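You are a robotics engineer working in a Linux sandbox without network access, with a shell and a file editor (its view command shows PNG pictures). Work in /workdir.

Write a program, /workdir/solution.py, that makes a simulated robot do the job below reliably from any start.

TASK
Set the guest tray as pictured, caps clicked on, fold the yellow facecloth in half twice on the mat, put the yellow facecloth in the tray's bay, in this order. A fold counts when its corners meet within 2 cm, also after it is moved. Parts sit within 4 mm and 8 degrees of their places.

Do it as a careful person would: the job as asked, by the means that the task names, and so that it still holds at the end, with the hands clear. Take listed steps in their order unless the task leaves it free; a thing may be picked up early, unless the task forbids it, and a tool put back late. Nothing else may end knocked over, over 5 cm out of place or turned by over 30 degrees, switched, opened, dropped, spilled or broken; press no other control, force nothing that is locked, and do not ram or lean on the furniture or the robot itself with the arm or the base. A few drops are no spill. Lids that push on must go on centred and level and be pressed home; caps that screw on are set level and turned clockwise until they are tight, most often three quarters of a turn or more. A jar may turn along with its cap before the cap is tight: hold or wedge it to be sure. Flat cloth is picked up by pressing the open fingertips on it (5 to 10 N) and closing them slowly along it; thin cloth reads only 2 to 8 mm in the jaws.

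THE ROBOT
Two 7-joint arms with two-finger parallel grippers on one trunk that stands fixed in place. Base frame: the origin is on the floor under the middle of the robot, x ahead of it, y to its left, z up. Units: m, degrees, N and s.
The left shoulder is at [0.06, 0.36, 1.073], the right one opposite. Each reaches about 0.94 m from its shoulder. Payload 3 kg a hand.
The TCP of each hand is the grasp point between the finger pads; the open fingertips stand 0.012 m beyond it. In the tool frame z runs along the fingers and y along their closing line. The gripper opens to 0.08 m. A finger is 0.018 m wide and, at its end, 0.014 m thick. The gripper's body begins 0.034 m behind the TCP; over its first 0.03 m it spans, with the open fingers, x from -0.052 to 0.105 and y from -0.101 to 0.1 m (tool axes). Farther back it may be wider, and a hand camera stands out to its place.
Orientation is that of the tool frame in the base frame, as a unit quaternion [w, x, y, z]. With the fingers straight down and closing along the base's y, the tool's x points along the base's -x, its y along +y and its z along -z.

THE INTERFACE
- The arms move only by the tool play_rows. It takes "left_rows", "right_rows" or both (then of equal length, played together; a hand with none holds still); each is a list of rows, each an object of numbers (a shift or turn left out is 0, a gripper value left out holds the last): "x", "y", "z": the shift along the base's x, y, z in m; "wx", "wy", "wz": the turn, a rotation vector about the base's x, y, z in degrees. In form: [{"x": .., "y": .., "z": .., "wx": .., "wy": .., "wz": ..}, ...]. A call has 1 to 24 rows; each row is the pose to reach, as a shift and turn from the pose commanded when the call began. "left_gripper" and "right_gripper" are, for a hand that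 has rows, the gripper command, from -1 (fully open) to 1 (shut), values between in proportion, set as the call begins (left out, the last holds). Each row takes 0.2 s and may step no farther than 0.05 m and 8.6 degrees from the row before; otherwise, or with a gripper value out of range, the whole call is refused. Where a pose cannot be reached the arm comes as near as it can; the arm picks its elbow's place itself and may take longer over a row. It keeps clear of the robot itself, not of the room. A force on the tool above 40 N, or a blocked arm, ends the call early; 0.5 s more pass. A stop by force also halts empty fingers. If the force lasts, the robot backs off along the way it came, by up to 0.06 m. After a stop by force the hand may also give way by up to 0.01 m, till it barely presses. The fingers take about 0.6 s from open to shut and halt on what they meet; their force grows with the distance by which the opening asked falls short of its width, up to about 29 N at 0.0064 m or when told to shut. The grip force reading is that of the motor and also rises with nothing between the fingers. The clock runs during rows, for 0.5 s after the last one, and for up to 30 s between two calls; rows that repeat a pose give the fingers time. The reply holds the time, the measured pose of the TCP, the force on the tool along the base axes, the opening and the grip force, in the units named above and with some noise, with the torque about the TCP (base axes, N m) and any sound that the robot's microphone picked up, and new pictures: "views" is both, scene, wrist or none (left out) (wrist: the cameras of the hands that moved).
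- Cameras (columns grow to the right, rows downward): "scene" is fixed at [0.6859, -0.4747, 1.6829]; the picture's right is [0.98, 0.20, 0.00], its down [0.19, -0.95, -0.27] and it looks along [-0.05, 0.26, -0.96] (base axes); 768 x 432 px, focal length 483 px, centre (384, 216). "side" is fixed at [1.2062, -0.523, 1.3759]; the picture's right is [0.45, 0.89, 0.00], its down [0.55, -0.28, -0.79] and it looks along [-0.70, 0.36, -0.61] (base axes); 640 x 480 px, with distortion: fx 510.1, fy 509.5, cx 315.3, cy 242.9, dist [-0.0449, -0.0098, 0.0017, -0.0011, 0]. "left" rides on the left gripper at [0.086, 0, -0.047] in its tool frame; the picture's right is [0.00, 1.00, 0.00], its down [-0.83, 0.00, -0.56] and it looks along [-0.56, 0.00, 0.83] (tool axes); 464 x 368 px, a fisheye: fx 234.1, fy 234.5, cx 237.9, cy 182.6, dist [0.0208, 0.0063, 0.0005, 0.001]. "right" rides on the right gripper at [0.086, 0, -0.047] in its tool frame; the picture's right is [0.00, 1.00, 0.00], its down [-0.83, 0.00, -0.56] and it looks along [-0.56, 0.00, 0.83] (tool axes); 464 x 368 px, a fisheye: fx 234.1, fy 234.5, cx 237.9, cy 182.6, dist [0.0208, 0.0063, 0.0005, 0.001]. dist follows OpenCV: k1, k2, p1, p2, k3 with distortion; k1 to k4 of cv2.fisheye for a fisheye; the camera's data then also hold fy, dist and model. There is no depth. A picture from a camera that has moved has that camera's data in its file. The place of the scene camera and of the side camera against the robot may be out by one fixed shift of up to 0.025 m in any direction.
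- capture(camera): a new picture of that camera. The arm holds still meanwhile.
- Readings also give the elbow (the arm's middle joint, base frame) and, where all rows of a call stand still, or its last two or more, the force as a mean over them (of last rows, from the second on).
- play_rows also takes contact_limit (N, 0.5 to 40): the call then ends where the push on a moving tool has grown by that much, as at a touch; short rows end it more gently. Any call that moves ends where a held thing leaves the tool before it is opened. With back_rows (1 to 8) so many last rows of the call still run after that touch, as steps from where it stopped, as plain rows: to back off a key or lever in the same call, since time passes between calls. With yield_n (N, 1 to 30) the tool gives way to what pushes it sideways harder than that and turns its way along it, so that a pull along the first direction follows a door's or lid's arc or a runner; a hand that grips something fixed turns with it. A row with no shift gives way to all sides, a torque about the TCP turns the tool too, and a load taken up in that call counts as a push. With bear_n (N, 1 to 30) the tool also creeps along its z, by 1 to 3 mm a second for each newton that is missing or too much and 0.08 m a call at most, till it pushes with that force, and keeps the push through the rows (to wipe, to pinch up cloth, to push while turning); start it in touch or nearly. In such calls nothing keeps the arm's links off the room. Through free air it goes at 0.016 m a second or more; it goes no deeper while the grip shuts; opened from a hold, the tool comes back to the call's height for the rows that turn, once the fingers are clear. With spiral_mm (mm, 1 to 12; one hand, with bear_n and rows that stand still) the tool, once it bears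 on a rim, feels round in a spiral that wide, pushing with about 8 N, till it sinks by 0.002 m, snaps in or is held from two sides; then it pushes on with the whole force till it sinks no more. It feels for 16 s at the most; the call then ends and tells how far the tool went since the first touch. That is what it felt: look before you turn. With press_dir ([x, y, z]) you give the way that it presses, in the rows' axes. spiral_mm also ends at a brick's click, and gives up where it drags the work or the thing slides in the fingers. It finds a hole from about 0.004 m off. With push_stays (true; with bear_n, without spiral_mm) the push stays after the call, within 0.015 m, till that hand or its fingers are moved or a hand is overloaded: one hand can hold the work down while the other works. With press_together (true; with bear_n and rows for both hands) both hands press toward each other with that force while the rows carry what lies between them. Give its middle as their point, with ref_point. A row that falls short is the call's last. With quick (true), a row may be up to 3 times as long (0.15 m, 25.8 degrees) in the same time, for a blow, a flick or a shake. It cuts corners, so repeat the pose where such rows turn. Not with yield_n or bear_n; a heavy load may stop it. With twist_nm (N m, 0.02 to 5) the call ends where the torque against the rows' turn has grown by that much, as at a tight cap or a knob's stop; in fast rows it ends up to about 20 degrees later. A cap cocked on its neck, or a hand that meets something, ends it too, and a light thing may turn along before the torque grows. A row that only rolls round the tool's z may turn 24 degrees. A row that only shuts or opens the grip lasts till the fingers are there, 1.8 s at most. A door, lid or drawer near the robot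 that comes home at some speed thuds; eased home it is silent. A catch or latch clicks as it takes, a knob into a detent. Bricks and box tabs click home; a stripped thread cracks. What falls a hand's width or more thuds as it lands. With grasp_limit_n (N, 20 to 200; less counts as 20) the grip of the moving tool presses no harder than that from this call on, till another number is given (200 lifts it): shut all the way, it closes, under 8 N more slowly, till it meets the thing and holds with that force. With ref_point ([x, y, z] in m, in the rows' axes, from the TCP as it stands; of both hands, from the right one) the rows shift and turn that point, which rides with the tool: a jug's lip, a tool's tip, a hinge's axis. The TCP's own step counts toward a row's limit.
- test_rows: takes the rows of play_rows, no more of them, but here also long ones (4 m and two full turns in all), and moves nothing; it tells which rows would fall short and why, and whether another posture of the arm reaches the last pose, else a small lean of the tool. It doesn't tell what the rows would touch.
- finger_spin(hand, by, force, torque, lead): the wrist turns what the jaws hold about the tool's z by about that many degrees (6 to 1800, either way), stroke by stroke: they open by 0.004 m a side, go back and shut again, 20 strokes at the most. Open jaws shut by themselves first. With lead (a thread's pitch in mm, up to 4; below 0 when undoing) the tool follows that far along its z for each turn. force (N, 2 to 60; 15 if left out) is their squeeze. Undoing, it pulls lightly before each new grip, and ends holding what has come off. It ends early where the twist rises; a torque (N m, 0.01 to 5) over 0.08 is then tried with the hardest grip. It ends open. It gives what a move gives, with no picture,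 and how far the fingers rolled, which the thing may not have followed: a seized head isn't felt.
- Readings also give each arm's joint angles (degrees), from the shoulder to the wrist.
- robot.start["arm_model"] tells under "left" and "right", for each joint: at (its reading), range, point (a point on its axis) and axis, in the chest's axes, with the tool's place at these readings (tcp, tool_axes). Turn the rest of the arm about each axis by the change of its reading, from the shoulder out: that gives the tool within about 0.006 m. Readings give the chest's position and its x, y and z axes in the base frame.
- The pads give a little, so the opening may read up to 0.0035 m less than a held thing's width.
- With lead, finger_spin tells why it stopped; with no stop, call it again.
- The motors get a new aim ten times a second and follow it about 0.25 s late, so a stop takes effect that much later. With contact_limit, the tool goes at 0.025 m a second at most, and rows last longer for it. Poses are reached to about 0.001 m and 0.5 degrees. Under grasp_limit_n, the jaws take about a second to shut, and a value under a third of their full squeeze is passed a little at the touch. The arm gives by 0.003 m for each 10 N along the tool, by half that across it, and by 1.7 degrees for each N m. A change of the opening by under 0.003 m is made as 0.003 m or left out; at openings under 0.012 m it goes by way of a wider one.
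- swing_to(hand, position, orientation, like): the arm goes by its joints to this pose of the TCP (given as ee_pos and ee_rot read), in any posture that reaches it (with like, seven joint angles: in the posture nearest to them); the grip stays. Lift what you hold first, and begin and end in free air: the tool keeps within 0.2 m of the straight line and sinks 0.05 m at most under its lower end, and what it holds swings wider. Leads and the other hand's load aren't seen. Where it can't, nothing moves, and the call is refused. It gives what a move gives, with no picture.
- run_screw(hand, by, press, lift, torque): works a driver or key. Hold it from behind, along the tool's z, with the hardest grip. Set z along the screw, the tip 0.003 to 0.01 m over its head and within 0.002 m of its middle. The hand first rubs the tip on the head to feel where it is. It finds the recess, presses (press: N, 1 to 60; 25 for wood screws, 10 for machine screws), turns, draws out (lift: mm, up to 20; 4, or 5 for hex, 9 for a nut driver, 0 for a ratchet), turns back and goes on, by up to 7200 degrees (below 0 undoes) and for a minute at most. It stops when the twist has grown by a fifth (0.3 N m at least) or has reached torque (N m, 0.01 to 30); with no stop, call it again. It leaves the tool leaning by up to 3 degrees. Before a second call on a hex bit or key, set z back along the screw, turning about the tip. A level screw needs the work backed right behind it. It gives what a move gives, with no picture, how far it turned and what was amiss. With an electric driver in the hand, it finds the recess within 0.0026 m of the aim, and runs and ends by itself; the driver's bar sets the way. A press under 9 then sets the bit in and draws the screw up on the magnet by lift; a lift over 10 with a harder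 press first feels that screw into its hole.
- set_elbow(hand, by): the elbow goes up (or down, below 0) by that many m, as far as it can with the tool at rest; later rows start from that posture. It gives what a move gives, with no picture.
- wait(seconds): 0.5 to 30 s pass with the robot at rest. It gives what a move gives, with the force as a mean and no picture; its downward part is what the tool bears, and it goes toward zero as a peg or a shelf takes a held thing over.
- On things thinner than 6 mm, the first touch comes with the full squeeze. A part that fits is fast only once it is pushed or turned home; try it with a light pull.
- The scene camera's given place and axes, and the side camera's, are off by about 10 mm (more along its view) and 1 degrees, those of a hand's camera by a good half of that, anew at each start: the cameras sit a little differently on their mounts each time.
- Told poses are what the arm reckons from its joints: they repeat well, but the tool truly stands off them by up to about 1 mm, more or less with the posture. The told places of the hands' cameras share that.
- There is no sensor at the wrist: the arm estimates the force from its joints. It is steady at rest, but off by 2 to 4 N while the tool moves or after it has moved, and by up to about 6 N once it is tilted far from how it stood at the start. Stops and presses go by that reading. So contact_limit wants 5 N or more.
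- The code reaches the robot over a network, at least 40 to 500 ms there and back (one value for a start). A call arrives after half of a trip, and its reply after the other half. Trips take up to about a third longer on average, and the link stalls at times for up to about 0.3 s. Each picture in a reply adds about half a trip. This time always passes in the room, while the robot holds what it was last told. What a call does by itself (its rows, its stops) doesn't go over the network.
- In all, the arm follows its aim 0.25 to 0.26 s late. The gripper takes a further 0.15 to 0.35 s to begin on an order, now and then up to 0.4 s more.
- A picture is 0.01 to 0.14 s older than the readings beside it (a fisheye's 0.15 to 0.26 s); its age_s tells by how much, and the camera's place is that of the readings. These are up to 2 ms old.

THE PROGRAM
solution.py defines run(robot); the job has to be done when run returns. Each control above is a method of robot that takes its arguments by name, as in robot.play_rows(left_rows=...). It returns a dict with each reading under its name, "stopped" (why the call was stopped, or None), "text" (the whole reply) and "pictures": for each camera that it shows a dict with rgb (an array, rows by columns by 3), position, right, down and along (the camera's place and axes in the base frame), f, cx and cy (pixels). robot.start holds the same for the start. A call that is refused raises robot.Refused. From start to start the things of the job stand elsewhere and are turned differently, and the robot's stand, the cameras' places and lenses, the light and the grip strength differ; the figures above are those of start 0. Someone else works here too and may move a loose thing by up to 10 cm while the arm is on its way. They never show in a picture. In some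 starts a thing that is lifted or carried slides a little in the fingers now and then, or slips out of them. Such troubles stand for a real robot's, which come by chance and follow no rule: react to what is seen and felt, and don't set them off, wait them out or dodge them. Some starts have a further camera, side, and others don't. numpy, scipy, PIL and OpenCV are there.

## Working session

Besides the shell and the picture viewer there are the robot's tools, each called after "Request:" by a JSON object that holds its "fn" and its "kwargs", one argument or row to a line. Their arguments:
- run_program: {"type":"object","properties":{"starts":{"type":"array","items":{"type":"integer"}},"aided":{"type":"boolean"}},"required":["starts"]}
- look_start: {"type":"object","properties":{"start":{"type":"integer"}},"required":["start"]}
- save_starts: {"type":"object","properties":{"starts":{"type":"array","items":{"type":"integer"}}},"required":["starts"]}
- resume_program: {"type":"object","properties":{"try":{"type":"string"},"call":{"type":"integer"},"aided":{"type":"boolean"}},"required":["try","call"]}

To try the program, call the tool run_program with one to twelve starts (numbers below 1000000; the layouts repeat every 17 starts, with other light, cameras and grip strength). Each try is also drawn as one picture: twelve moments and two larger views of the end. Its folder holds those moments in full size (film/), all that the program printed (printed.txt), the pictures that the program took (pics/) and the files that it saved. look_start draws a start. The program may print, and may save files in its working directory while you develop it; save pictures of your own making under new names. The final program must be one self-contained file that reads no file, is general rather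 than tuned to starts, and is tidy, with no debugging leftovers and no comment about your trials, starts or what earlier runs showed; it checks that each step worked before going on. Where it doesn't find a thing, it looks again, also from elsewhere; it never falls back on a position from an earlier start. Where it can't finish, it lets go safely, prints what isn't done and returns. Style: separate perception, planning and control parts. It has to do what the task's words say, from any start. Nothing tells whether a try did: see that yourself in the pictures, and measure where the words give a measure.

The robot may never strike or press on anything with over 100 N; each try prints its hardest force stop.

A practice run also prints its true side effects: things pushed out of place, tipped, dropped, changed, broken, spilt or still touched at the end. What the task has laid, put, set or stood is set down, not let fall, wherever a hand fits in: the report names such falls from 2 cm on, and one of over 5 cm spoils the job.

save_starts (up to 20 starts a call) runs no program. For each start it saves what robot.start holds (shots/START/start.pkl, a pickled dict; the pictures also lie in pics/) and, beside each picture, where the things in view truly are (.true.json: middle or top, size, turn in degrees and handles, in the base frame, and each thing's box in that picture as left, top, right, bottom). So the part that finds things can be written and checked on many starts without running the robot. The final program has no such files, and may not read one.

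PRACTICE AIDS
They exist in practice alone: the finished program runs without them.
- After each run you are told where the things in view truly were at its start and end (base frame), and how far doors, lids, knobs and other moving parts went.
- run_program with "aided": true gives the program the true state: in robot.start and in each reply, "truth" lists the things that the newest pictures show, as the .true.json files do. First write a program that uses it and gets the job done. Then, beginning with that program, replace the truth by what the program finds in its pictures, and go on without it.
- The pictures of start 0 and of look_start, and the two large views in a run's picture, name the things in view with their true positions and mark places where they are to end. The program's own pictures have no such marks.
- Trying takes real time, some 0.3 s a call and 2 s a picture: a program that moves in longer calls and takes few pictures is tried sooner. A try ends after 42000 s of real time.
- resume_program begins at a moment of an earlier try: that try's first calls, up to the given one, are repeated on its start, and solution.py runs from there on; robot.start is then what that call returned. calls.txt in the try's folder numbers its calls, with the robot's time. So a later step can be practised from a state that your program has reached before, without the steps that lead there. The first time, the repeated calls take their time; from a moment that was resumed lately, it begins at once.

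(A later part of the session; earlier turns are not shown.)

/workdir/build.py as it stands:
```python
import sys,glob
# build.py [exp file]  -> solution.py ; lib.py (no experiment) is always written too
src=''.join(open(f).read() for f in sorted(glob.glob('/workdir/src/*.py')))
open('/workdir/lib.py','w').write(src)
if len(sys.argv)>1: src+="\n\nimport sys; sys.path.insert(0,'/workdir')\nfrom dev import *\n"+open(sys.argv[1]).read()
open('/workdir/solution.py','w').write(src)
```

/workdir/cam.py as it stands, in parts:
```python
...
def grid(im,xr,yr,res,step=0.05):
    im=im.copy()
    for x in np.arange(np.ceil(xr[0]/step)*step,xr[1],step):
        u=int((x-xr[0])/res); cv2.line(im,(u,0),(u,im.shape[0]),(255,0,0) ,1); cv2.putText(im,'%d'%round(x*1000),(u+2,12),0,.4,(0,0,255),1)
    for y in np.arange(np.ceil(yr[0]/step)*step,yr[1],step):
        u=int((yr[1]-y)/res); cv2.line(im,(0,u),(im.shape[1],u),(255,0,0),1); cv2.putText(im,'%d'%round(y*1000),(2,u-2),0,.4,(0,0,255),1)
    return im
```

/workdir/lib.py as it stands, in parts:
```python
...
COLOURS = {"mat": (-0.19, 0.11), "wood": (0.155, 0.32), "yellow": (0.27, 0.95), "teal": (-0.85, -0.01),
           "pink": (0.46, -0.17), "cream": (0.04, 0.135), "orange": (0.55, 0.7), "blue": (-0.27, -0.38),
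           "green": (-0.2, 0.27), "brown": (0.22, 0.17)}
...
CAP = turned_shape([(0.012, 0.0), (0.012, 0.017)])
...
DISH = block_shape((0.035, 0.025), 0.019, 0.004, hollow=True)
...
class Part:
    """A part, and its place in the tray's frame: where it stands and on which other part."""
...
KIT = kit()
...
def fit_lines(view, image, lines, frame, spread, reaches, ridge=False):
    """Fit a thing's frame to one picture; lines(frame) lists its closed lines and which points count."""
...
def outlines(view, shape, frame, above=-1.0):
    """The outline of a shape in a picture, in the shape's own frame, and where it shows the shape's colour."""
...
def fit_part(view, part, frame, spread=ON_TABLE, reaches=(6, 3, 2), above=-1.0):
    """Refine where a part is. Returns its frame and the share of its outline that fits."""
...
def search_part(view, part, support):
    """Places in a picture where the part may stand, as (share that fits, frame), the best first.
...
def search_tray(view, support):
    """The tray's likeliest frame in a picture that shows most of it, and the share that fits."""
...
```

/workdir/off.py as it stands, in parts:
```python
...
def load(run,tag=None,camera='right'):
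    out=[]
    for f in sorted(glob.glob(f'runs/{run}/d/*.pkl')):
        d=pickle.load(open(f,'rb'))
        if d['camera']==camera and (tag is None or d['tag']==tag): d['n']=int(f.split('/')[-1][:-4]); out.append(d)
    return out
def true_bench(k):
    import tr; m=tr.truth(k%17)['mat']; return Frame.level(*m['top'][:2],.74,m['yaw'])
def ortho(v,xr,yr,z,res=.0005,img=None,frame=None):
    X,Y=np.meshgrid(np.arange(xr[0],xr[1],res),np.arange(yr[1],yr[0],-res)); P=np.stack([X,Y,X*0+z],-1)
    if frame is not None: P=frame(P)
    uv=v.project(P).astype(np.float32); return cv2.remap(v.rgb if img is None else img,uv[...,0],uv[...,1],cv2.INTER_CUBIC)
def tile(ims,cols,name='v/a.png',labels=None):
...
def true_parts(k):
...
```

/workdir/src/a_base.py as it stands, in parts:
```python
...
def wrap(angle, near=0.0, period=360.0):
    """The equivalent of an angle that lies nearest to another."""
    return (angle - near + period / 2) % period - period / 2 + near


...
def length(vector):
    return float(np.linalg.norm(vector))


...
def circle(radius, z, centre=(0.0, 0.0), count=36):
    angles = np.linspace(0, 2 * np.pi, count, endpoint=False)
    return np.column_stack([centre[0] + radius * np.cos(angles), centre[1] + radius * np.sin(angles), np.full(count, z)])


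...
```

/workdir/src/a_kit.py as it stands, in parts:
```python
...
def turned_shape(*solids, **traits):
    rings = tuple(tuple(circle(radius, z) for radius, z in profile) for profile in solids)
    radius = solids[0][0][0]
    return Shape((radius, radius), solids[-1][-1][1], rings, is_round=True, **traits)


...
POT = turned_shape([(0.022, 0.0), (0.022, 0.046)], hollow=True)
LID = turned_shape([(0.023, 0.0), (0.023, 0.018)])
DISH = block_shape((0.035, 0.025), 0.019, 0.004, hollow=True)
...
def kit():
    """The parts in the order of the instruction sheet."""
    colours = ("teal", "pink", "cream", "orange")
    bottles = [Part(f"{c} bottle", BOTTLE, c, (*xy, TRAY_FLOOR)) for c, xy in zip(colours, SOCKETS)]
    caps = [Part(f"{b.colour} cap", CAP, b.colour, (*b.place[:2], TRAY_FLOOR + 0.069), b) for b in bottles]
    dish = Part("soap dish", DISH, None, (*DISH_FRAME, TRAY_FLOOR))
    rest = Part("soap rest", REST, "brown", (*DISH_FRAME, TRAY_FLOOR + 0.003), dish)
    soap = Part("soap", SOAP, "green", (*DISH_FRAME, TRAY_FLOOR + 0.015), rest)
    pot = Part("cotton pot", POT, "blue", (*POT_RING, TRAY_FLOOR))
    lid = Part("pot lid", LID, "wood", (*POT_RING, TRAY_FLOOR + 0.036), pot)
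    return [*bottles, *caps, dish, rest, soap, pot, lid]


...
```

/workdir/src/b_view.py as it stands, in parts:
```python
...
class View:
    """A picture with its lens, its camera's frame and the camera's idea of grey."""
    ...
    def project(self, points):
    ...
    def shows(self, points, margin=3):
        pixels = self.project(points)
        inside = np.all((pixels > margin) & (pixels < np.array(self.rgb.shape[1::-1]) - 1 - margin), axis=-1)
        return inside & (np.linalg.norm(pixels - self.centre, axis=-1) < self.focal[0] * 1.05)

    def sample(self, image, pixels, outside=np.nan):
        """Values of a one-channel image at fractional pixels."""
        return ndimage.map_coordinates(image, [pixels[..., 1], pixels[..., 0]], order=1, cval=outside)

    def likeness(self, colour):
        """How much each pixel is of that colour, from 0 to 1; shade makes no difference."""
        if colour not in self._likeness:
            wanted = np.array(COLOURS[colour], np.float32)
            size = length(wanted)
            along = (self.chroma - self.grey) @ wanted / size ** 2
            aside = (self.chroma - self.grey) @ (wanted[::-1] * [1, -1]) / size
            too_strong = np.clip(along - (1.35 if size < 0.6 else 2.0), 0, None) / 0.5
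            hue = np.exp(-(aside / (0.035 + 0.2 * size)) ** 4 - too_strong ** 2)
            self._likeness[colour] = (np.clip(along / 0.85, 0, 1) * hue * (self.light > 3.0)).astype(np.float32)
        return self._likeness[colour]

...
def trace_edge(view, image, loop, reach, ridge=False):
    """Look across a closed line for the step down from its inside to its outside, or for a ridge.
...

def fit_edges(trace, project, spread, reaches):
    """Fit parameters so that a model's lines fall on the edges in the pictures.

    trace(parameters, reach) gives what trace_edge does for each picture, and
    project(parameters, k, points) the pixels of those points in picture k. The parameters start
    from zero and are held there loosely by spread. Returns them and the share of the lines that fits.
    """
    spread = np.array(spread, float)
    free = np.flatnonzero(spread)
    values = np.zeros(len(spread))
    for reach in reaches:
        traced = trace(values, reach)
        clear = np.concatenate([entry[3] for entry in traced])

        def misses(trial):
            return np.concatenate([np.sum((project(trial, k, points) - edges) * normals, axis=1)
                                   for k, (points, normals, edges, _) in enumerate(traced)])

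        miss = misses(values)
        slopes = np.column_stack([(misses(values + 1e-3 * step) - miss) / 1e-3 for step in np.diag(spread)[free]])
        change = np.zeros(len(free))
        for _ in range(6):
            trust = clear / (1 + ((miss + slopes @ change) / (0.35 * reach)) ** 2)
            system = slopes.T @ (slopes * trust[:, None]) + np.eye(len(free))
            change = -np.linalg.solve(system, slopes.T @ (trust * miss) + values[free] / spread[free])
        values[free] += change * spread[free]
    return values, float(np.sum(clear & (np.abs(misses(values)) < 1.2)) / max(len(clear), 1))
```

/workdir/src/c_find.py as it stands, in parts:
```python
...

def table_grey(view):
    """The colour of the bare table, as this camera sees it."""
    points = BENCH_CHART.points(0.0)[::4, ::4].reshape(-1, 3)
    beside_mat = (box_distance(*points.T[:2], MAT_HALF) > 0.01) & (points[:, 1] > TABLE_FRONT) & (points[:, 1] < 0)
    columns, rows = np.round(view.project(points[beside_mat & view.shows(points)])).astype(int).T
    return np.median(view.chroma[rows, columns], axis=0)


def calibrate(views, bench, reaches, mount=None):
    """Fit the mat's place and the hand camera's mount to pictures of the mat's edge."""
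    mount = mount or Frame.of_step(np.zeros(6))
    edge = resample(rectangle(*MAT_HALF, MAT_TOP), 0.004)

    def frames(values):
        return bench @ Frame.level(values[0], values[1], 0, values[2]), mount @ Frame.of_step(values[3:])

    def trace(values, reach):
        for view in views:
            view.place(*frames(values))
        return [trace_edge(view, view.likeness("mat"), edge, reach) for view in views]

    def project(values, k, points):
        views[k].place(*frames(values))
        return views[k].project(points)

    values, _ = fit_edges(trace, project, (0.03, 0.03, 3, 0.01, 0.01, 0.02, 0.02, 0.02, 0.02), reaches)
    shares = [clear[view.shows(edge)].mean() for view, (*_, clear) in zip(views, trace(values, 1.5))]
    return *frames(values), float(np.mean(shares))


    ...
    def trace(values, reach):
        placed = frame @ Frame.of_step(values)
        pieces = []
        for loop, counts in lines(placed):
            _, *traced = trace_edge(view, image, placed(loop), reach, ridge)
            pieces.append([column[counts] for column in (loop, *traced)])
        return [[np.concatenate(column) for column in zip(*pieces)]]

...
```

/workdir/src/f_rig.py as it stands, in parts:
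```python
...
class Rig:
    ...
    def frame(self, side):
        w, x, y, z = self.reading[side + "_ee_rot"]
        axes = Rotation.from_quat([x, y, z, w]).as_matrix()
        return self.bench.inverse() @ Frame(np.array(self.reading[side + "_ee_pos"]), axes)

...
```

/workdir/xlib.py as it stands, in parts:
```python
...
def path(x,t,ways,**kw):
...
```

```bash
cd /workdir; cat > /tmp/t8.py <<'E'
import sys; sys.path.insert(0,'/workdir')
from off import *
import time
C=pickle.load(open('/tmp/C3.pkl','rb'))
for k in (8,1,3,13,15):
    b=true_bench(k); T=true_parts(k); t=time.time()
    V=[View(d['picture'],b,*C[k]) for d in load(f'011_start{k}','survey')]
    print('start',k,len(V))
    for p in KIT:
        R=[(s,f,j) for j,v in enumerate(V) for s,f in search_part(v,p,lambda xy:0.)]
        good=[(s,f,j) for s,f,j in R if length(f.xy-T[p].xy)<.006]; bad=[s for s,f,j in R if length(f.xy-T[p].xy)>=.006]
        print(f'  {p.name:14s}',' '.join('%.2f(%.1f,%.1f%s)'%(s,*((f.xy-T[p].xy)*1000),'' if p.shape.is_round else ',%.0f'%wrap(f.yaw-T[p].yaw,0,180)) for s,f,j in good),' bad %.2f'%max(bad+[0]))
    print(time.time()-t,[ (round(s,2),f.xy*1000,round(f.yaw,1)) for f,s in [search_tray(v,lambda xy:0.) for v in V]])
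E
python /tmp/t8.py
```

```text
start 8 3
  teal bottle    0.52(-1.4,-2.5) 0.60(1.5,0.1)  bad 0.36
  pink bottle    0.59(1.1,-2.1) 0.79(0.6,-0.8) 0.91(1.3,-0.8) 0.91(1.3,-0.8)  bad 0.23
  cream bottle   0.98(-1.6,-1.8) 0.98(-0.9,-0.6) 1.00(-0.3,0.4)  bad 0.30
  orange bottle  0.74(0.5,-1.0) 0.54(1.6,0.2) 0.38(-0.5,1.2)  bad 0.28
  teal cap       0.67(-0.9,1.0) 0.57(-1.9,0.6)  bad 0.37
  pink cap       1.00(0.0,-0.9) 1.00(0.8,0.6) 1.00(2.4,1.2) 1.00(2.4,1.1)  bad 0.38
  cream cap      0.82(1.4,1.0)  bad 0.38
  orange cap     0.74(-1.9,-0.7) 0.67(0.4,1.2) 0.56(-0.7,0.7)  bad 0.36
  soap dish      0.86(0.1,-3.0,-0) 1.00(0.5,-2.5,-0)  bad 0.68
  soap rest      1.00(0.4,-2.3,-0) 1.00(-0.4,-1.4,-0)  bad 0.46
  soap           0.77(0.5,-1.5,1) 0.89(0.1,0.2,-1)  bad 0.40
  cotton pot     0.57(0.7,-0.7) 0.75(1.2,-0.3)  bad 0.00
  pot lid        0.62(2.0,-2.2) 1.00(0.2,-0.4) 0.62(2.0,0.2)  bad 0.38
2.121323347091675 [(0.93, array([271.07,  77.92]), -0.5), (0.94, array([272.03,  79.76]), -0.4), (0.94, array([271.83,  79.4 ]), -0.4)]
start 1 3
  teal bottle    0.51(-2.3,-1.0) 0.49(1.0,-0.2)  bad 0.33
  pink bottle    0.85(-0.6,0.3) 0.71(-0.1,0.4) 0.74(0.2,0.1) 0.70(0.8,0.7) 0.68(0.9,0.7)  bad 0.19
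  cream bottle   0.20(0.4,0.5) 0.83(-0.6,0.8) 0.65(-0.0,1.1)  bad 0.23
  orange bottle  0.63(-0.8,-0.2) 0.65(1.2,0.0)  bad 0.26
  teal cap       0.86(-1.1,0.6) 0.66(0.6,0.7)  bad 0.40
  pink cap       1.00(0.0,0.5) 1.00(0.6,0.6)  bad 0.36
  cream cap      1.00(-0.6,1.2) 0.91(-0.2,1.4) 0.94(0.8,1.6) 0.94(0.9,1.6)  bad 0.43
  orange cap     0.66(-1.7,0.7) 1.00(0.1,0.3) 1.00(0.3,0.9) 1.00(0.2,0.9)  bad 0.38
  soap dish      1.00(-2.4,-0.4,1) 1.00(-1.0,0.2,0)  bad 0.68
  soap rest      0.86(-1.7,-0.3,0) 1.00(-0.7,-0.2,0)  bad 0.52
  soap           0.76(-1.2,0.0,3) 1.00(-0.7,1.2,0)  bad 0.52
  cotton pot     0.59(-0.9,-0.3) 1.00(-0.3,0.0)  bad 0.00
  pot lid        0.61(2.5,-0.5) 1.00(-0.5,-0.0) 0.75(0.9,0.6)  bad 0.37
2.0411152839660645 [(0.96, array([268.7 ,  79.35]), 0.1), (0.9, array([269.16,  79.13]), 0.1), (0.85, array([269.57,  79.75]), 0.1)]
start 3 3
  teal bottle    0.51(-0.6,-1.5) 0.56(1.9,-1.4)  bad 0.24
  pink bottle    0.94(-0.6,-0.9) 0.94(-0.5,-0.9) 0.88(0.1,-0.8) 0.88(-0.3,0.5)  bad 0.23
  cream bottle   0.82(-0.6,-0.5) 0.73(0.1,-0.0) 0.69(-0.1,0.3) 0.69(-0.1,0.3)  bad 0.27
  orange bottle  0.69(-0.1,-1.0)  bad 0.30
  teal cap       0.56(-1.4,-0.4) 0.69(-0.2,0.7) 0.53(-0.3,1.1)  bad 0.46
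  pink cap       1.00(-0.1,0.0) 1.00(1.1,-0.1) 1.00(1.4,1.0)  bad 0.48
  cream cap      1.00(-0.2,-0.2) 0.71(0.5,0.7) 0.94(1.1,0.6) 0.94(1.1,0.5)  bad 0.39
  orange cap     0.71(0.1,1.3) 0.62(1.7,0.8)  bad 0.41
  soap dish      1.00(-0.2,-2.5,0) 1.00(-0.6,-1.5,0)  bad 0.72
  soap rest      0.81(-2.8,-0.5,-0) 0.83(-1.0,-0.6,-1) 0.99(-1.1,0.2,-1)  bad 0.49
  soap           0.92(-0.7,-1.0,2) 0.86(0.4,-0.2,1) 0.97(-0.3,1.0,-1)  bad 0.46
  cotton pot     0.76(1.4,-0.8) 0.76(0.5,-0.9) 0.85(-0.0,0.0)  bad 0.00
  pot lid        0.58(3.4,-0.3) 1.00(0.2,0.0) 0.73(0.5,0.9)  bad 0.49
2.053555488586426 [(0.95, array([270.84,  78.87]), -0.1), (0.97, array([271.08,  79.12]), -0.0), (0.91, array([270.11,  79.22]), 0.1)]
start 13 3
  teal bottle    0.43(-1.7,-0.6) 0.53(1.8,-0.3) 0.33(5.5,-1.6) 0.31(5.6,-1.7)  bad 0.18
  pink bottle    0.98(4.1,1.6) 0.98(4.1,1.6) 0.96(2.4,0.4) 0.96(2.4,0.3)  bad 0.23
  cream bottle   0.57(-0.1,1.2) 0.68(1.3,-0.4)  bad 0.28
  orange bottle  0.76(1.6,-0.3) 0.46(2.5,-1.4)  bad 0.24
  teal cap       0.61(0.3,1.6) 0.82(2.0,1.4)  bad 0.38
  pink cap       0.97(0.4,0.8) 1.00(1.6,0.7) 1.00(2.8,-0.8)  bad 0.50
  cream cap      0.92(1.9,0.2)  bad 0.46
  orange cap     0.92(-0.7,1.9) 0.71(1.2,2.7) 0.69(1.0,0.2)  bad 0.41
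  soap dish      0.86(0.9,1.7,1) 1.00(0.6,0.2,1)  bad 0.69
  soap rest      0.78(1.2,2.2,-0) 0.81(2.1,2.8,0) 0.99(1.7,1.5,0)  bad 0.38
  soap           0.92(0.4,1.2,-2) 0.92(0.5,1.2,-2) 0.72(1.9,1.8,-1) 0.96(1.1,0.4,-0)  bad 0.47
  cotton pot     0.54(2.4,2.4) 0.70(0.4,2.5) 0.71(-0.2,0.5)  bad 0.18
  pot lid        0.69(-0.5,1.1) 1.00(0.5,1.2) 0.67(2.3,-0.5)  bad 0.33
2.011038064956665 [(0.95, array([268.78,  80.72]), 0.3), (0.99, array([269.  ,  81.02]), 0.7), (0.93, array([268.74,  78.56]), 0.8)]
start 15 3
  teal bottle    0.59(-1.3,0.0) 0.62(-2.6,-0.9) 0.57(-2.3,-0.9)  bad 0.20
  pink bottle    0.78(-2.0,-0.8) 1.00(-0.8,-0.7) 0.57(1.4,-0.1) 0.55(1.4,-0.1)  bad 0.21
  cream bottle   0.37(-3.9,-2.3) 0.54(-1.0,-1.4) 0.65(-0.7,0.1)  bad 0.28
  orange bottle  0.65(-1.6,-1.4) 0.61(-1.9,0.0) 0.55(-2.2,0.3)  bad 0.23
  teal cap       0.65(-2.5,1.9) 0.42(-0.8,1.7)  bad 0.48
  pink cap       0.92(-2.2,0.5) 1.00(-0.4,0.3) 1.00(0.5,1.5) 1.00(-0.1,1.4)  bad 0.43
  cream cap      0.78(-1.6,0.4) 0.76(-0.2,-0.7)  bad 0.48
  orange cap     0.65(-3.5,-0.2) 0.59(0.5,-0.1) 0.52(-2.0,1.0) 0.52(2.8,1.1)  bad 0.38
  soap dish      0.74(-3.0,-3.0,-1) 1.00(-1.7,-1.7,-0)  bad 0.69
  soap rest      0.77(-3.4,-1.5,0) 1.00(-1.6,-0.2,0)  bad 0.54
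  soap           0.43(-4.9,-0.6,7) 0.76(-2.2,-1.2,-3) 0.81(-1.3,-0.2,0) 0.53(-2.8,-2.9,-0)  bad 0.41
  cotton pot     0.74(-1.4,-1.1) 0.78(0.3,0.5)  bad 0.26
  pot lid        0.63(-2.7,-0.5) 0.96(-1.5,-0.6) 0.66(0.5,0.9)  bad 0.32
1.9572722911834717 [(0.77, array([267.38,  78.01]), -0.5), (0.94, array([269.2 ,  78.01]), -0.3), (0.91, array([269.84,  78.88]), -0.2)]
```

```bash
cd /workdir; cat > /tmp/t9.py <<'E'
import sys; sys.path.insert(0,'/workdir')
from off import *
C=pickle.load(open('/tmp/C3.pkl','rb'))
def tint(v,colour,gamma):
    w=np.array(COLOURS[colour]); bal=np.exp([-v.grey[0],0,v.grey[1]])
    lin=cv2.GaussianBlur(((v.rgb+4.)*bal/160).astype(np.float32)**gamma,(0,0),.7)
    ref=np.exp([w[0],0,-w[1]])**gamma; u=ref-ref.mean(); u/=length(u)
    s=(lin@u).astype(np.float32); L=v.likeness(colour)
    gate=np.clip(cv2.GaussianBlur(cv2.dilate(L,np.ones((5,5),np.uint8)),(0,0),1)*2,0,1)
    top=cv2.GaussianBlur(cv2.dilate(s*(L>.5),np.ones((9,9),np.uint8)),(0,0),2)
    return np.clip(s/np.maximum(top,1e-3),0,1.2)*gate
S={}
for k in (8,1,3,13,15):
    b=true_bench(k); T=true_parts(k)
    for d in load(f'011_start{k}'):
        if d['tag'] in('cal','tray','wall'): continue
        v=View(d['picture'],b,*C[k])
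        for p in KIT:
            if p.shape is DISH or not v.shows(T[p].origin,25) or length(T[p].xy-v.frame.xy)>.6*v.frame.origin[2]+.02: continue
            for mode in('like',1,1.6,2.2):
                im=v.likeness(p.colour) if mode=='like' else tint(v,p.colour,mode)
                f,sh=fit_lines(v,im,lambda pl:outlines(v,p.shape,pl),T[p],(.01,.01,0,0,0,0),(6,5))
                m=[]
                for loop,c in outlines(v,p.shape,f):
                    P,n,e,cl=trace_edge(v,im,f(loop),3); m+=list(np.sum((e-v.project(P))*n,1)[c&cl])
                if len(m)>10: S.setdefault((p.name,mode),[]).append((np.median(m),np.median(np.abs(m-np.median(m)))))
for p in KIT:
    if p.shape is not DISH: print(f'{p.name:14s}',*[f'{m}: {np.median(S[p.name,m],0)}' for m in('like',1,1.6,2.2)])
E
python /tmp/t9.py
```

```text
teal bottle    like: [-0.87  0.4 ] 1: [-0.32  0.49] 1.6: [-0.05  0.41] 2.2: [0.11 0.35]
pink bottle    like: [-0.26  0.37] 1: [-0.29  0.35] 1.6: [-0.31  0.32] 2.2: [-0.3   0.35]
cream bottle   like: [0.05 0.51] 1: [-0.11  0.48] 1.6: [-0.32  0.45] 2.2: [-0.41  0.44]
orange bottle  like: [-0.47  0.42] 1: [-0.34  0.42] 1.6: [-0.2   0.39] 2.2: [-0.14  0.35]
teal cap       like: [-1.02  0.24] 1: [-0.6   0.29] 1.6: [-0.6   0.31] 2.2: [-0.75  0.4 ]
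pink cap       like: [-0.37  0.21] 1: [-0.3   0.13] 1.6: [-0.32  0.15] 2.2: [-0.56  0.18]
cream cap      like: [0.37 0.31] 1: [0.08 0.3 ] 1.6: [-0.2   0.24] 2.2: [-0.36  0.23]
orange cap     like: [-0.84  0.24] 1: [-0.34  0.12] 1.6: [-0.44  0.15] 2.2: [-0.52  0.2 ]
soap rest      like: [-0.15  0.22] 1: [-0.39  0.2 ] 1.6: [-0.38  0.24] 2.2: [-0.34  0.32]
soap           like: [-0.67  0.26] 1: [-0.87  0.23] 1.6: [-1.    0.26] 2.2: [-1.18  0.34]
cotton pot     like: [-0.37  0.31] 1: [-0.15  0.25] 1.6: [0.03 0.27] 2.2: [0.17 0.32]
pot lid        like: [-0.94  0.48] 1: [-1.19  0.41] 1.6: [-0.92  0.28] 2.2: [-0.84  0.3 ]
```

```bash
cd /workdir; cat > /tmp/t10.py <<'E'
import sys; sys.path.insert(0,'/workdir')
from off import *
C=pickle.load(open('/tmp/C3.pkl','rb')); ims=[]
for name in('pot lid','soap','teal cap','cream cap'):
  p=[p for p in KIT if p.name==name][0]
  for k in (8,1,3,13,15):
    b=true_bench(k); T=true_parts(k); L=[]
    for d in load(f'011_start{k}'):
        v=View(d['picture'],b,*C[k]); r=T[p].origin-v.frame.origin
        if v.shows(T[p].origin,25) and v.project(T[p].origin)[1]<260 and d['n']<100: L.append((length(r[:2])/length(r)**3,v))
    L.sort(key=lambda x:-x[0])
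    for _,v in L[:2]:
        f,sh=fit_part(v,p,T[p]); u=v.project(f([0,0,.009])); s=2.4 if p.shape is not CAP else 4; n=int(150/s)
        im=cv2.resize(cv2.getRectSubPix(v.rgb,(n,n),tuple(map(float,u))),None,fx=s,fy=s,interpolation=cv2.INTER_CUBIC)
        for loop,c in outlines(v,p.shape,f):
            for q in v.project(f(loop))[::2]: cv2.circle(im,tuple(np.round((q-u+(n-1)/2+.5)*s-.5).astype(int).tolist()),0,(255,0,0),-1)
        ims.append(im)
tile(ims,10)
E
python /tmp/t10.py
```

```text
(no output)
```

View /workdir/v/a.png

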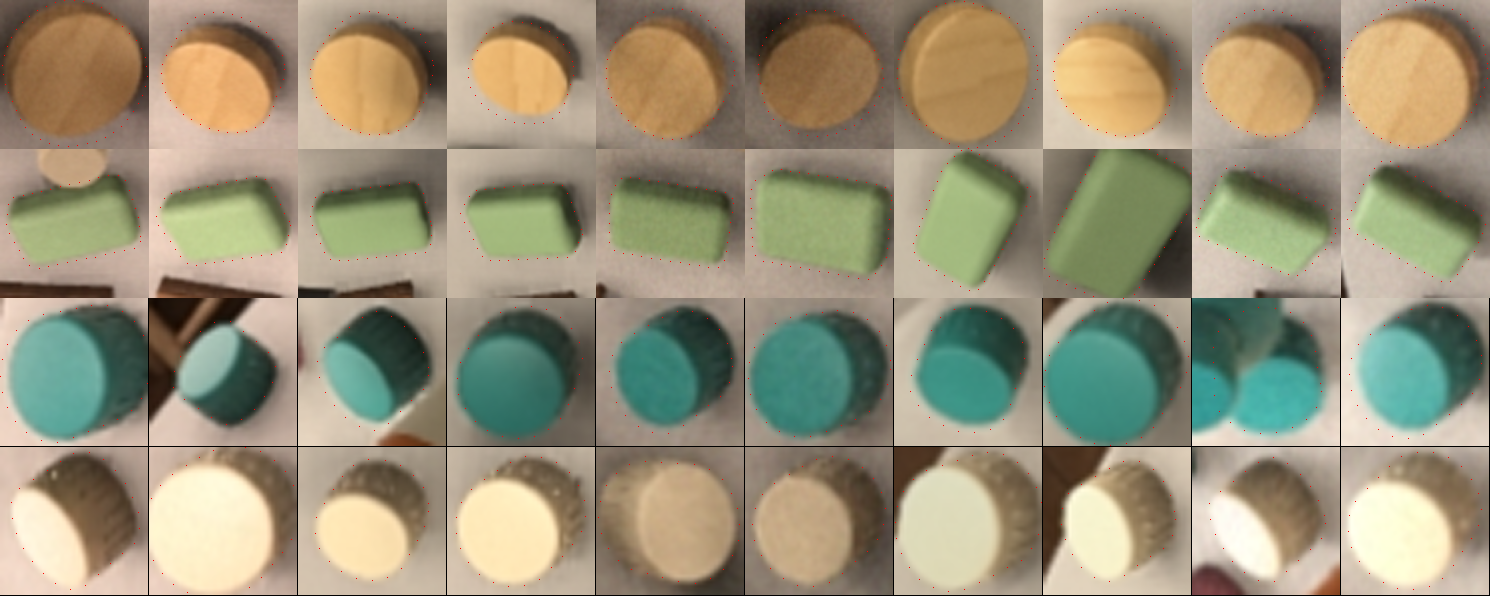

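```bash
cd /workdir; python - <<'E'
s=open('src/b_view.py').read()
i=s.index('def fit_edges')
s=s[:i]+'''def fit_edges(trace, project, spread, reaches, slack=0.0):
    """Fit parameters so that a model's lines fall on the edges in the pictures.

    trace(parameters, reach) gives what trace_edge does for each picture, and
    project(parameters, k, points) the pixels of those points in picture k. The parameters start
    from zero and are held there loosely by spread. Blur may swell or shrink an outline by up to
    slack pixels. Returns the parameters and the share of the lines that fits.
    """
    spread = np.array(spread, float)
    free = np.flatnonzero(spread)
    values, swell = np.zeros(len(spread)), 0.0
    for reach in reaches:
        traced = trace(values, reach)
        clear = np.concatenate([entry[3] for entry in traced])

        def misses(trial):
            return np.concatenate([np.sum((project(trial, k, points) - edges) * normals, axis=1)
                                   for k, (points, normals, edges, _) in enumerate(traced)])

        miss = misses(values)
        slopes = np.column_stack([(misses(values + 1e-3 * step) - miss) / 1e-3 for step in np.diag(spread)[free]])
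        change = np.zeros(len(free))
        for _ in range(8):
            left = miss + slopes @ change
            trust = clear / (1 + ((left + swell) / (0.35 * reach)) ** 2)
            swell = np.clip(-trust @ left / (trust.sum() + 5), -slack, slack)
            system = slopes.T @ (slopes * trust[:, None]) + np.eye(len(free))
            change = -np.linalg.solve(system, slopes.T @ (trust * (miss + swell)) + values[free] / spread[free])
        values[free] += change * spread[free]
    return values, float(np.sum(clear & (np.abs(misses(values) + swell) < 1.2)) / max(len(clear), 1))
'''
s=s.replace('''            self._likeness[colour] = (np.clip(along / 0.85, 0, 1) * hue * (self.light > 3.0)).astype(np.float32)
''','''            likeness = np.clip(along / 0.85, 0, 1) * hue * (self.light > 3.0)
            if colour == "cream":
                glare = np.clip((cv2.GaussianBlur(self.rgb.max(2), (0, 0), 0.8) - 244.0) / 8, 0, 1)
                likeness = np.maximum(likeness, glare * (self.light > 5.3))
            self._likeness[colour] = likeness.astype(np.float32)
''')
open('src/b_view.py','w').write(s)
s=open('src/c_find.py').read()
s=s.replace("                              spread, reaches)\n    return frame @","                              spread, reaches, 0.0 if ridge else 1.1)\n    return frame @")
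i=s.index('def table_grey'); j=s.index('def calibrate'); s=s[:i]+s[j:]
open('src/c_find.py','w').write(s)
s=open('src/a_kit.py').read()
s=s.replace("    radius = solids[0][0][0]\n","    radius = max(profile[0][0] for profile in solids)\n")
s=s.replace("LID = turned_shape([(0.023, 0.0), (0.023, 0.018)])","LID = turned_shape([(0.018, 0.0), (0.018, 0.008)], [(0.023, 0.008), (0.023, 0.018)])")
s=s.replace("TRAY_FLOOR + 0.036","TRAY_FLOOR + 0.038")
open('src/a_kit.py','w').write(s)
E
python build.py; cat > /tmp/t8.py <<'E'
import sys; sys.path.insert(0,'/workdir')
from off import *
C=pickle.load(open('/tmp/C3.pkl','rb')); S={}
for k in (8,1,3,13,15):
    b=true_bench(k); T=true_parts(k)
    V=[View(d['picture'],b,*C[k]) for d in load(f'011_start{k}') if d['tag'] not in('cal','tray','wall')]
    for p in KIT:
        for v in V:
            R=search_part(v,p,lambda xy:0.)
            good=[(s,f) for s,f in R if length(f.xy-T[p].xy)<.008]; bad=max([s for s,f in R if length(f.xy-T[p].xy)>=.008]+[0])
            near=v.shows(T[p].origin,25) and length(T[p].xy-v.frame.xy)<.6*v.frame.origin[2]+.02
            S.setdefault(p.name,[[],[],[]])[1].append(bad)
            if near: S[p.name][0].append(good[0][0] if good else 0); S[p.name][2]+=[length(good[0][1].xy-T[p].xy)*1000] if good else []
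for n,(g,b,e) in S.items(): print(f'{n:14s} good',np.percentile(g,[0,10,50]),'bad',np.sort(b)[-4:],'err',np.percentile(e,[50,90,100]))
E
python /tmp/t8.py
```

```text
teal bottle    good [0.   0.51 0.63] bad [0.24 0.25 0.35 0.36] err [1.21 2.64 3.66]
pink bottle    good [0.26 0.63 0.8 ] bad [0.26 0.27 0.27 0.97] err [0.91 1.71 2.25]
cream bottle   good [0.   0.53 0.74] bad [0.41 0.41 0.43 0.47] err [1.13 2.14 3.17]
orange bottle  good [0.   0.55 0.69] bad [0.36 0.45 0.46 0.47] err [1.44 1.97 2.8 ]
teal cap       good [0.7  0.88 1.  ] bad [0.65 0.67 0.73 0.76] err [1.02 2.2  2.43]
pink cap       good [0.91 0.99 1.  ] bad [0.68 0.68 0.75 0.8 ] err [1.19 1.99 2.44]
cream cap      good [0.   0.77 0.92] bad [0.62 0.64 0.71 0.71] err [1.5  2.22 2.58]
orange cap     good [0.67 0.78 0.95] bad [0.57 0.57 0.59 0.59] err [1.16 2.21 2.35]
soap dish      good [0.96 0.97 1.  ] bad [0.8  0.88 0.89 0.96] err [1.69 3.58 4.02]
soap rest      good [0.75 0.87 1.  ] bad [0.56 0.56 0.59 0.59] err [1.41 1.85 2.81]
soap           good [0.21 0.92 0.99] bad [0.46 0.5  0.52 0.7 ] err [1.36 2.07 4.45]
cotton pot     good [0.41 0.59 0.77] bad [0.23 0.24 0.26 0.32] err [0.83 2.42 2.8 ]
pot lid        good [0.79 0.89 1.  ] bad [0.5  0.58 0.63 0.69] err [1.24 2.06 2.35]
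```

```bash
cd /workdir; cat > /tmp/t11.py <<'E'
import sys; sys.path.insert(0,'/workdir')
from off import *
C=pickle.load(open('/tmp/C3.pkl','rb')); L=[]
for k in (8,1,3,13,15):
    b=true_bench(k); T=true_parts(k)
    for d in load(f'011_start{k}'):
        if d['tag'] in('cal',): continue
        v=View(d['picture'],b,*C[k])
        for p in KIT[:4]:
            o=T[p].origin
            if v.shows(o,12) and v.shows(o+[0,0,.08],12) and v.project(o+[0,0,.08])[1]<270 and length(v.frame.origin-o)<.26 and d['n']<105: L.append((v,p,T[p]))
print(len(L))
def mk(x): return turned_shape([(x[0],0),(x[0],x[1]),(x[2],x[3])],[(x[4],x[3]),(x[4],x[5])],label=(x[6],x[7]))
def ev(x):
    sh=mk(x); return np.mean([fit_part(v,Part('b',sh,p.colour,None),f,reaches=(4,2))[1] for v,p,f in L])
x=np.array([15,60,9,69,7.5,80,20,54])/1000; best=ev(x); print(best)
for step in(1.5,1.5,.7):
    for i in range(6):
        for s in(1,-1):
            while True:
                y=x.copy(); y[i]+=s*step/1000*(.5 if i in(0,2,4) else 1); e=ev(y)
                if e>best+.001: best,x=e,y
                else: break
    print(x*1000,best)
ims=[]; sh=mk(x)
for v,p,f in L[::max(1,len(L)//16)][:16]:
    f,s_=fit_part(v,Part('b',sh,p.colour,None),f); u=v.project(f([0,0,.05])); s=2.5; n=(76,120)
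    im=cv2.resize(cv2.getRectSubPix(v.rgb,n,tuple(map(float,u))),None,fx=s,fy=s,interpolation=cv2.INTER_CUBIC)
    for loop,c in outlines(v,sh,f):
        for q in v.project(f(loop))[c]: cv2.circle(im,tuple(np.round((q-u+(np.array(n)-1)/2+.5)*s-.5).astype(int).tolist()),1,(0,0,255),-1)
    ims.append(im)
tile(ims,8)
E
python /tmp/t11.py
```

```text
90
0.7225837751116961
[15.  61.5  9.  67.5  7.5 80.  20.  54. ] 0.7285751774551039
[15.  61.5  9.  67.5  7.5 80.  20.  54. ] 0.7285751774551039
[14.65 61.5   9.   67.5   7.15 80.   20.   54.  ] 0.742354627265796
```

View /workdir/v/a.png

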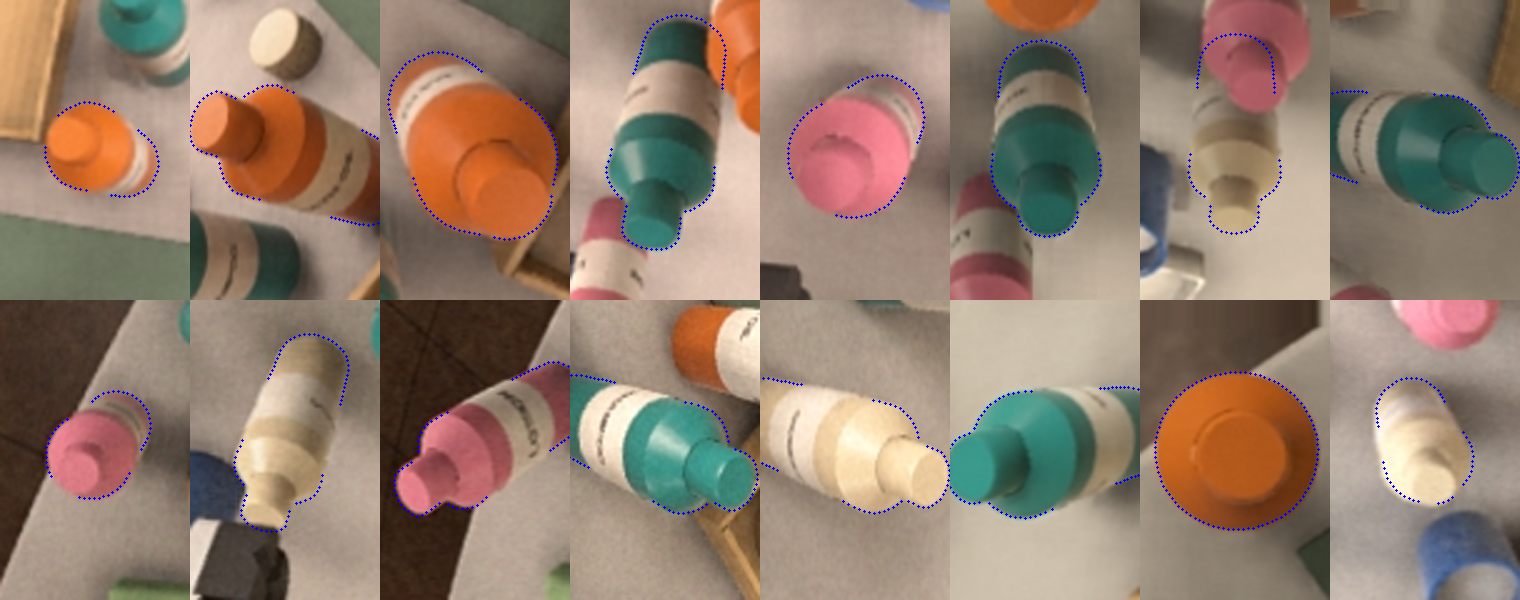

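```bash
cd /workdir; cat > /tmp/t12.py <<'E'
import sys; sys.path.insert(0,'/workdir')
from off import *
from cam import grid
C=pickle.load(open('/tmp/C3.pkl','rb'))
for k in (8,13):
    b=true_bench(k); V=[View(d['picture'],b,*C[k]) for d in load(f'011_start{k}')]
    best=[]
    for lean in range(10,45,1):
      for y0 in np.arange(.16,.22,.002):
        U,S=np.meshgrid(np.arange(.03,.42,.003),np.arange(.02,.14,.003)); P=np.stack([U,y0+S*np.sin(np.radians(lean)),S*np.cos(np.radians(lean))],-1)
        A=np.array([np.where(v.shows(P),v.sample(v.light,v.project(P)),np.nan) for v in V[:14]])
        best.append((np.nanmean(np.nanmedian(np.abs(A-np.nanmedian(A,0)),0)),lean,y0))
    print(k,sorted(best)[:3])
ims=[]
for k in range(17):
    s=pickle.load(open(f'shots/{k}/start.pkl','rb')); b=true_bench(k); v=View(s['pictures']['scene'],b)
    ims.append(ortho(v,(.4,.75),(-.25,.2),.01,.0018))
tile(ims,8,labels=list(range(17)))
lean=np.radians(sorted(best)[0][1]); y0=sorted(best)[0][2]; s=pickle.load(open(f'shots/0/start.pkl','rb')); v=View(s['pictures']['side'],true_bench(0))
U,S=np.meshgrid(np.arange(-.05,.55,.002),np.arange(.42,-.02,-.002)); P=np.stack([U,y0+S*np.sin(lean),S*np.cos(lean)],-1); uv=v.project(P).astype(np.float32)
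a=cv2.imread('v/a.png'); im=grid(cv2.remap(v.rgb,uv[...,0],uv[...,1],1),(-.05,.55),(-.02,.42),.002,.1)[:,:,::-1]; a[-im.shape[0]:,300:300+im.shape[1]]=im; cv2.imwrite('v/a.png',a)
E
python /tmp/t12.py 2>/dev/null
```

```text
8 [(np.float32(0.07622927), 31, np.float64(0.18400000000000002)), (np.float32(0.07642324), 33, np.float64(0.18200000000000002)), (np.float32(0.07658852), 30, np.float64(0.18400000000000002))]
13 [(np.float32(0.069279596), 29, np.float64(0.19200000000000003)), (np.float32(0.06932451), 27, np.float64(0.19400000000000003)), (np.float32(0.06943202), 28, np.float64(0.19400000000000003))]
```

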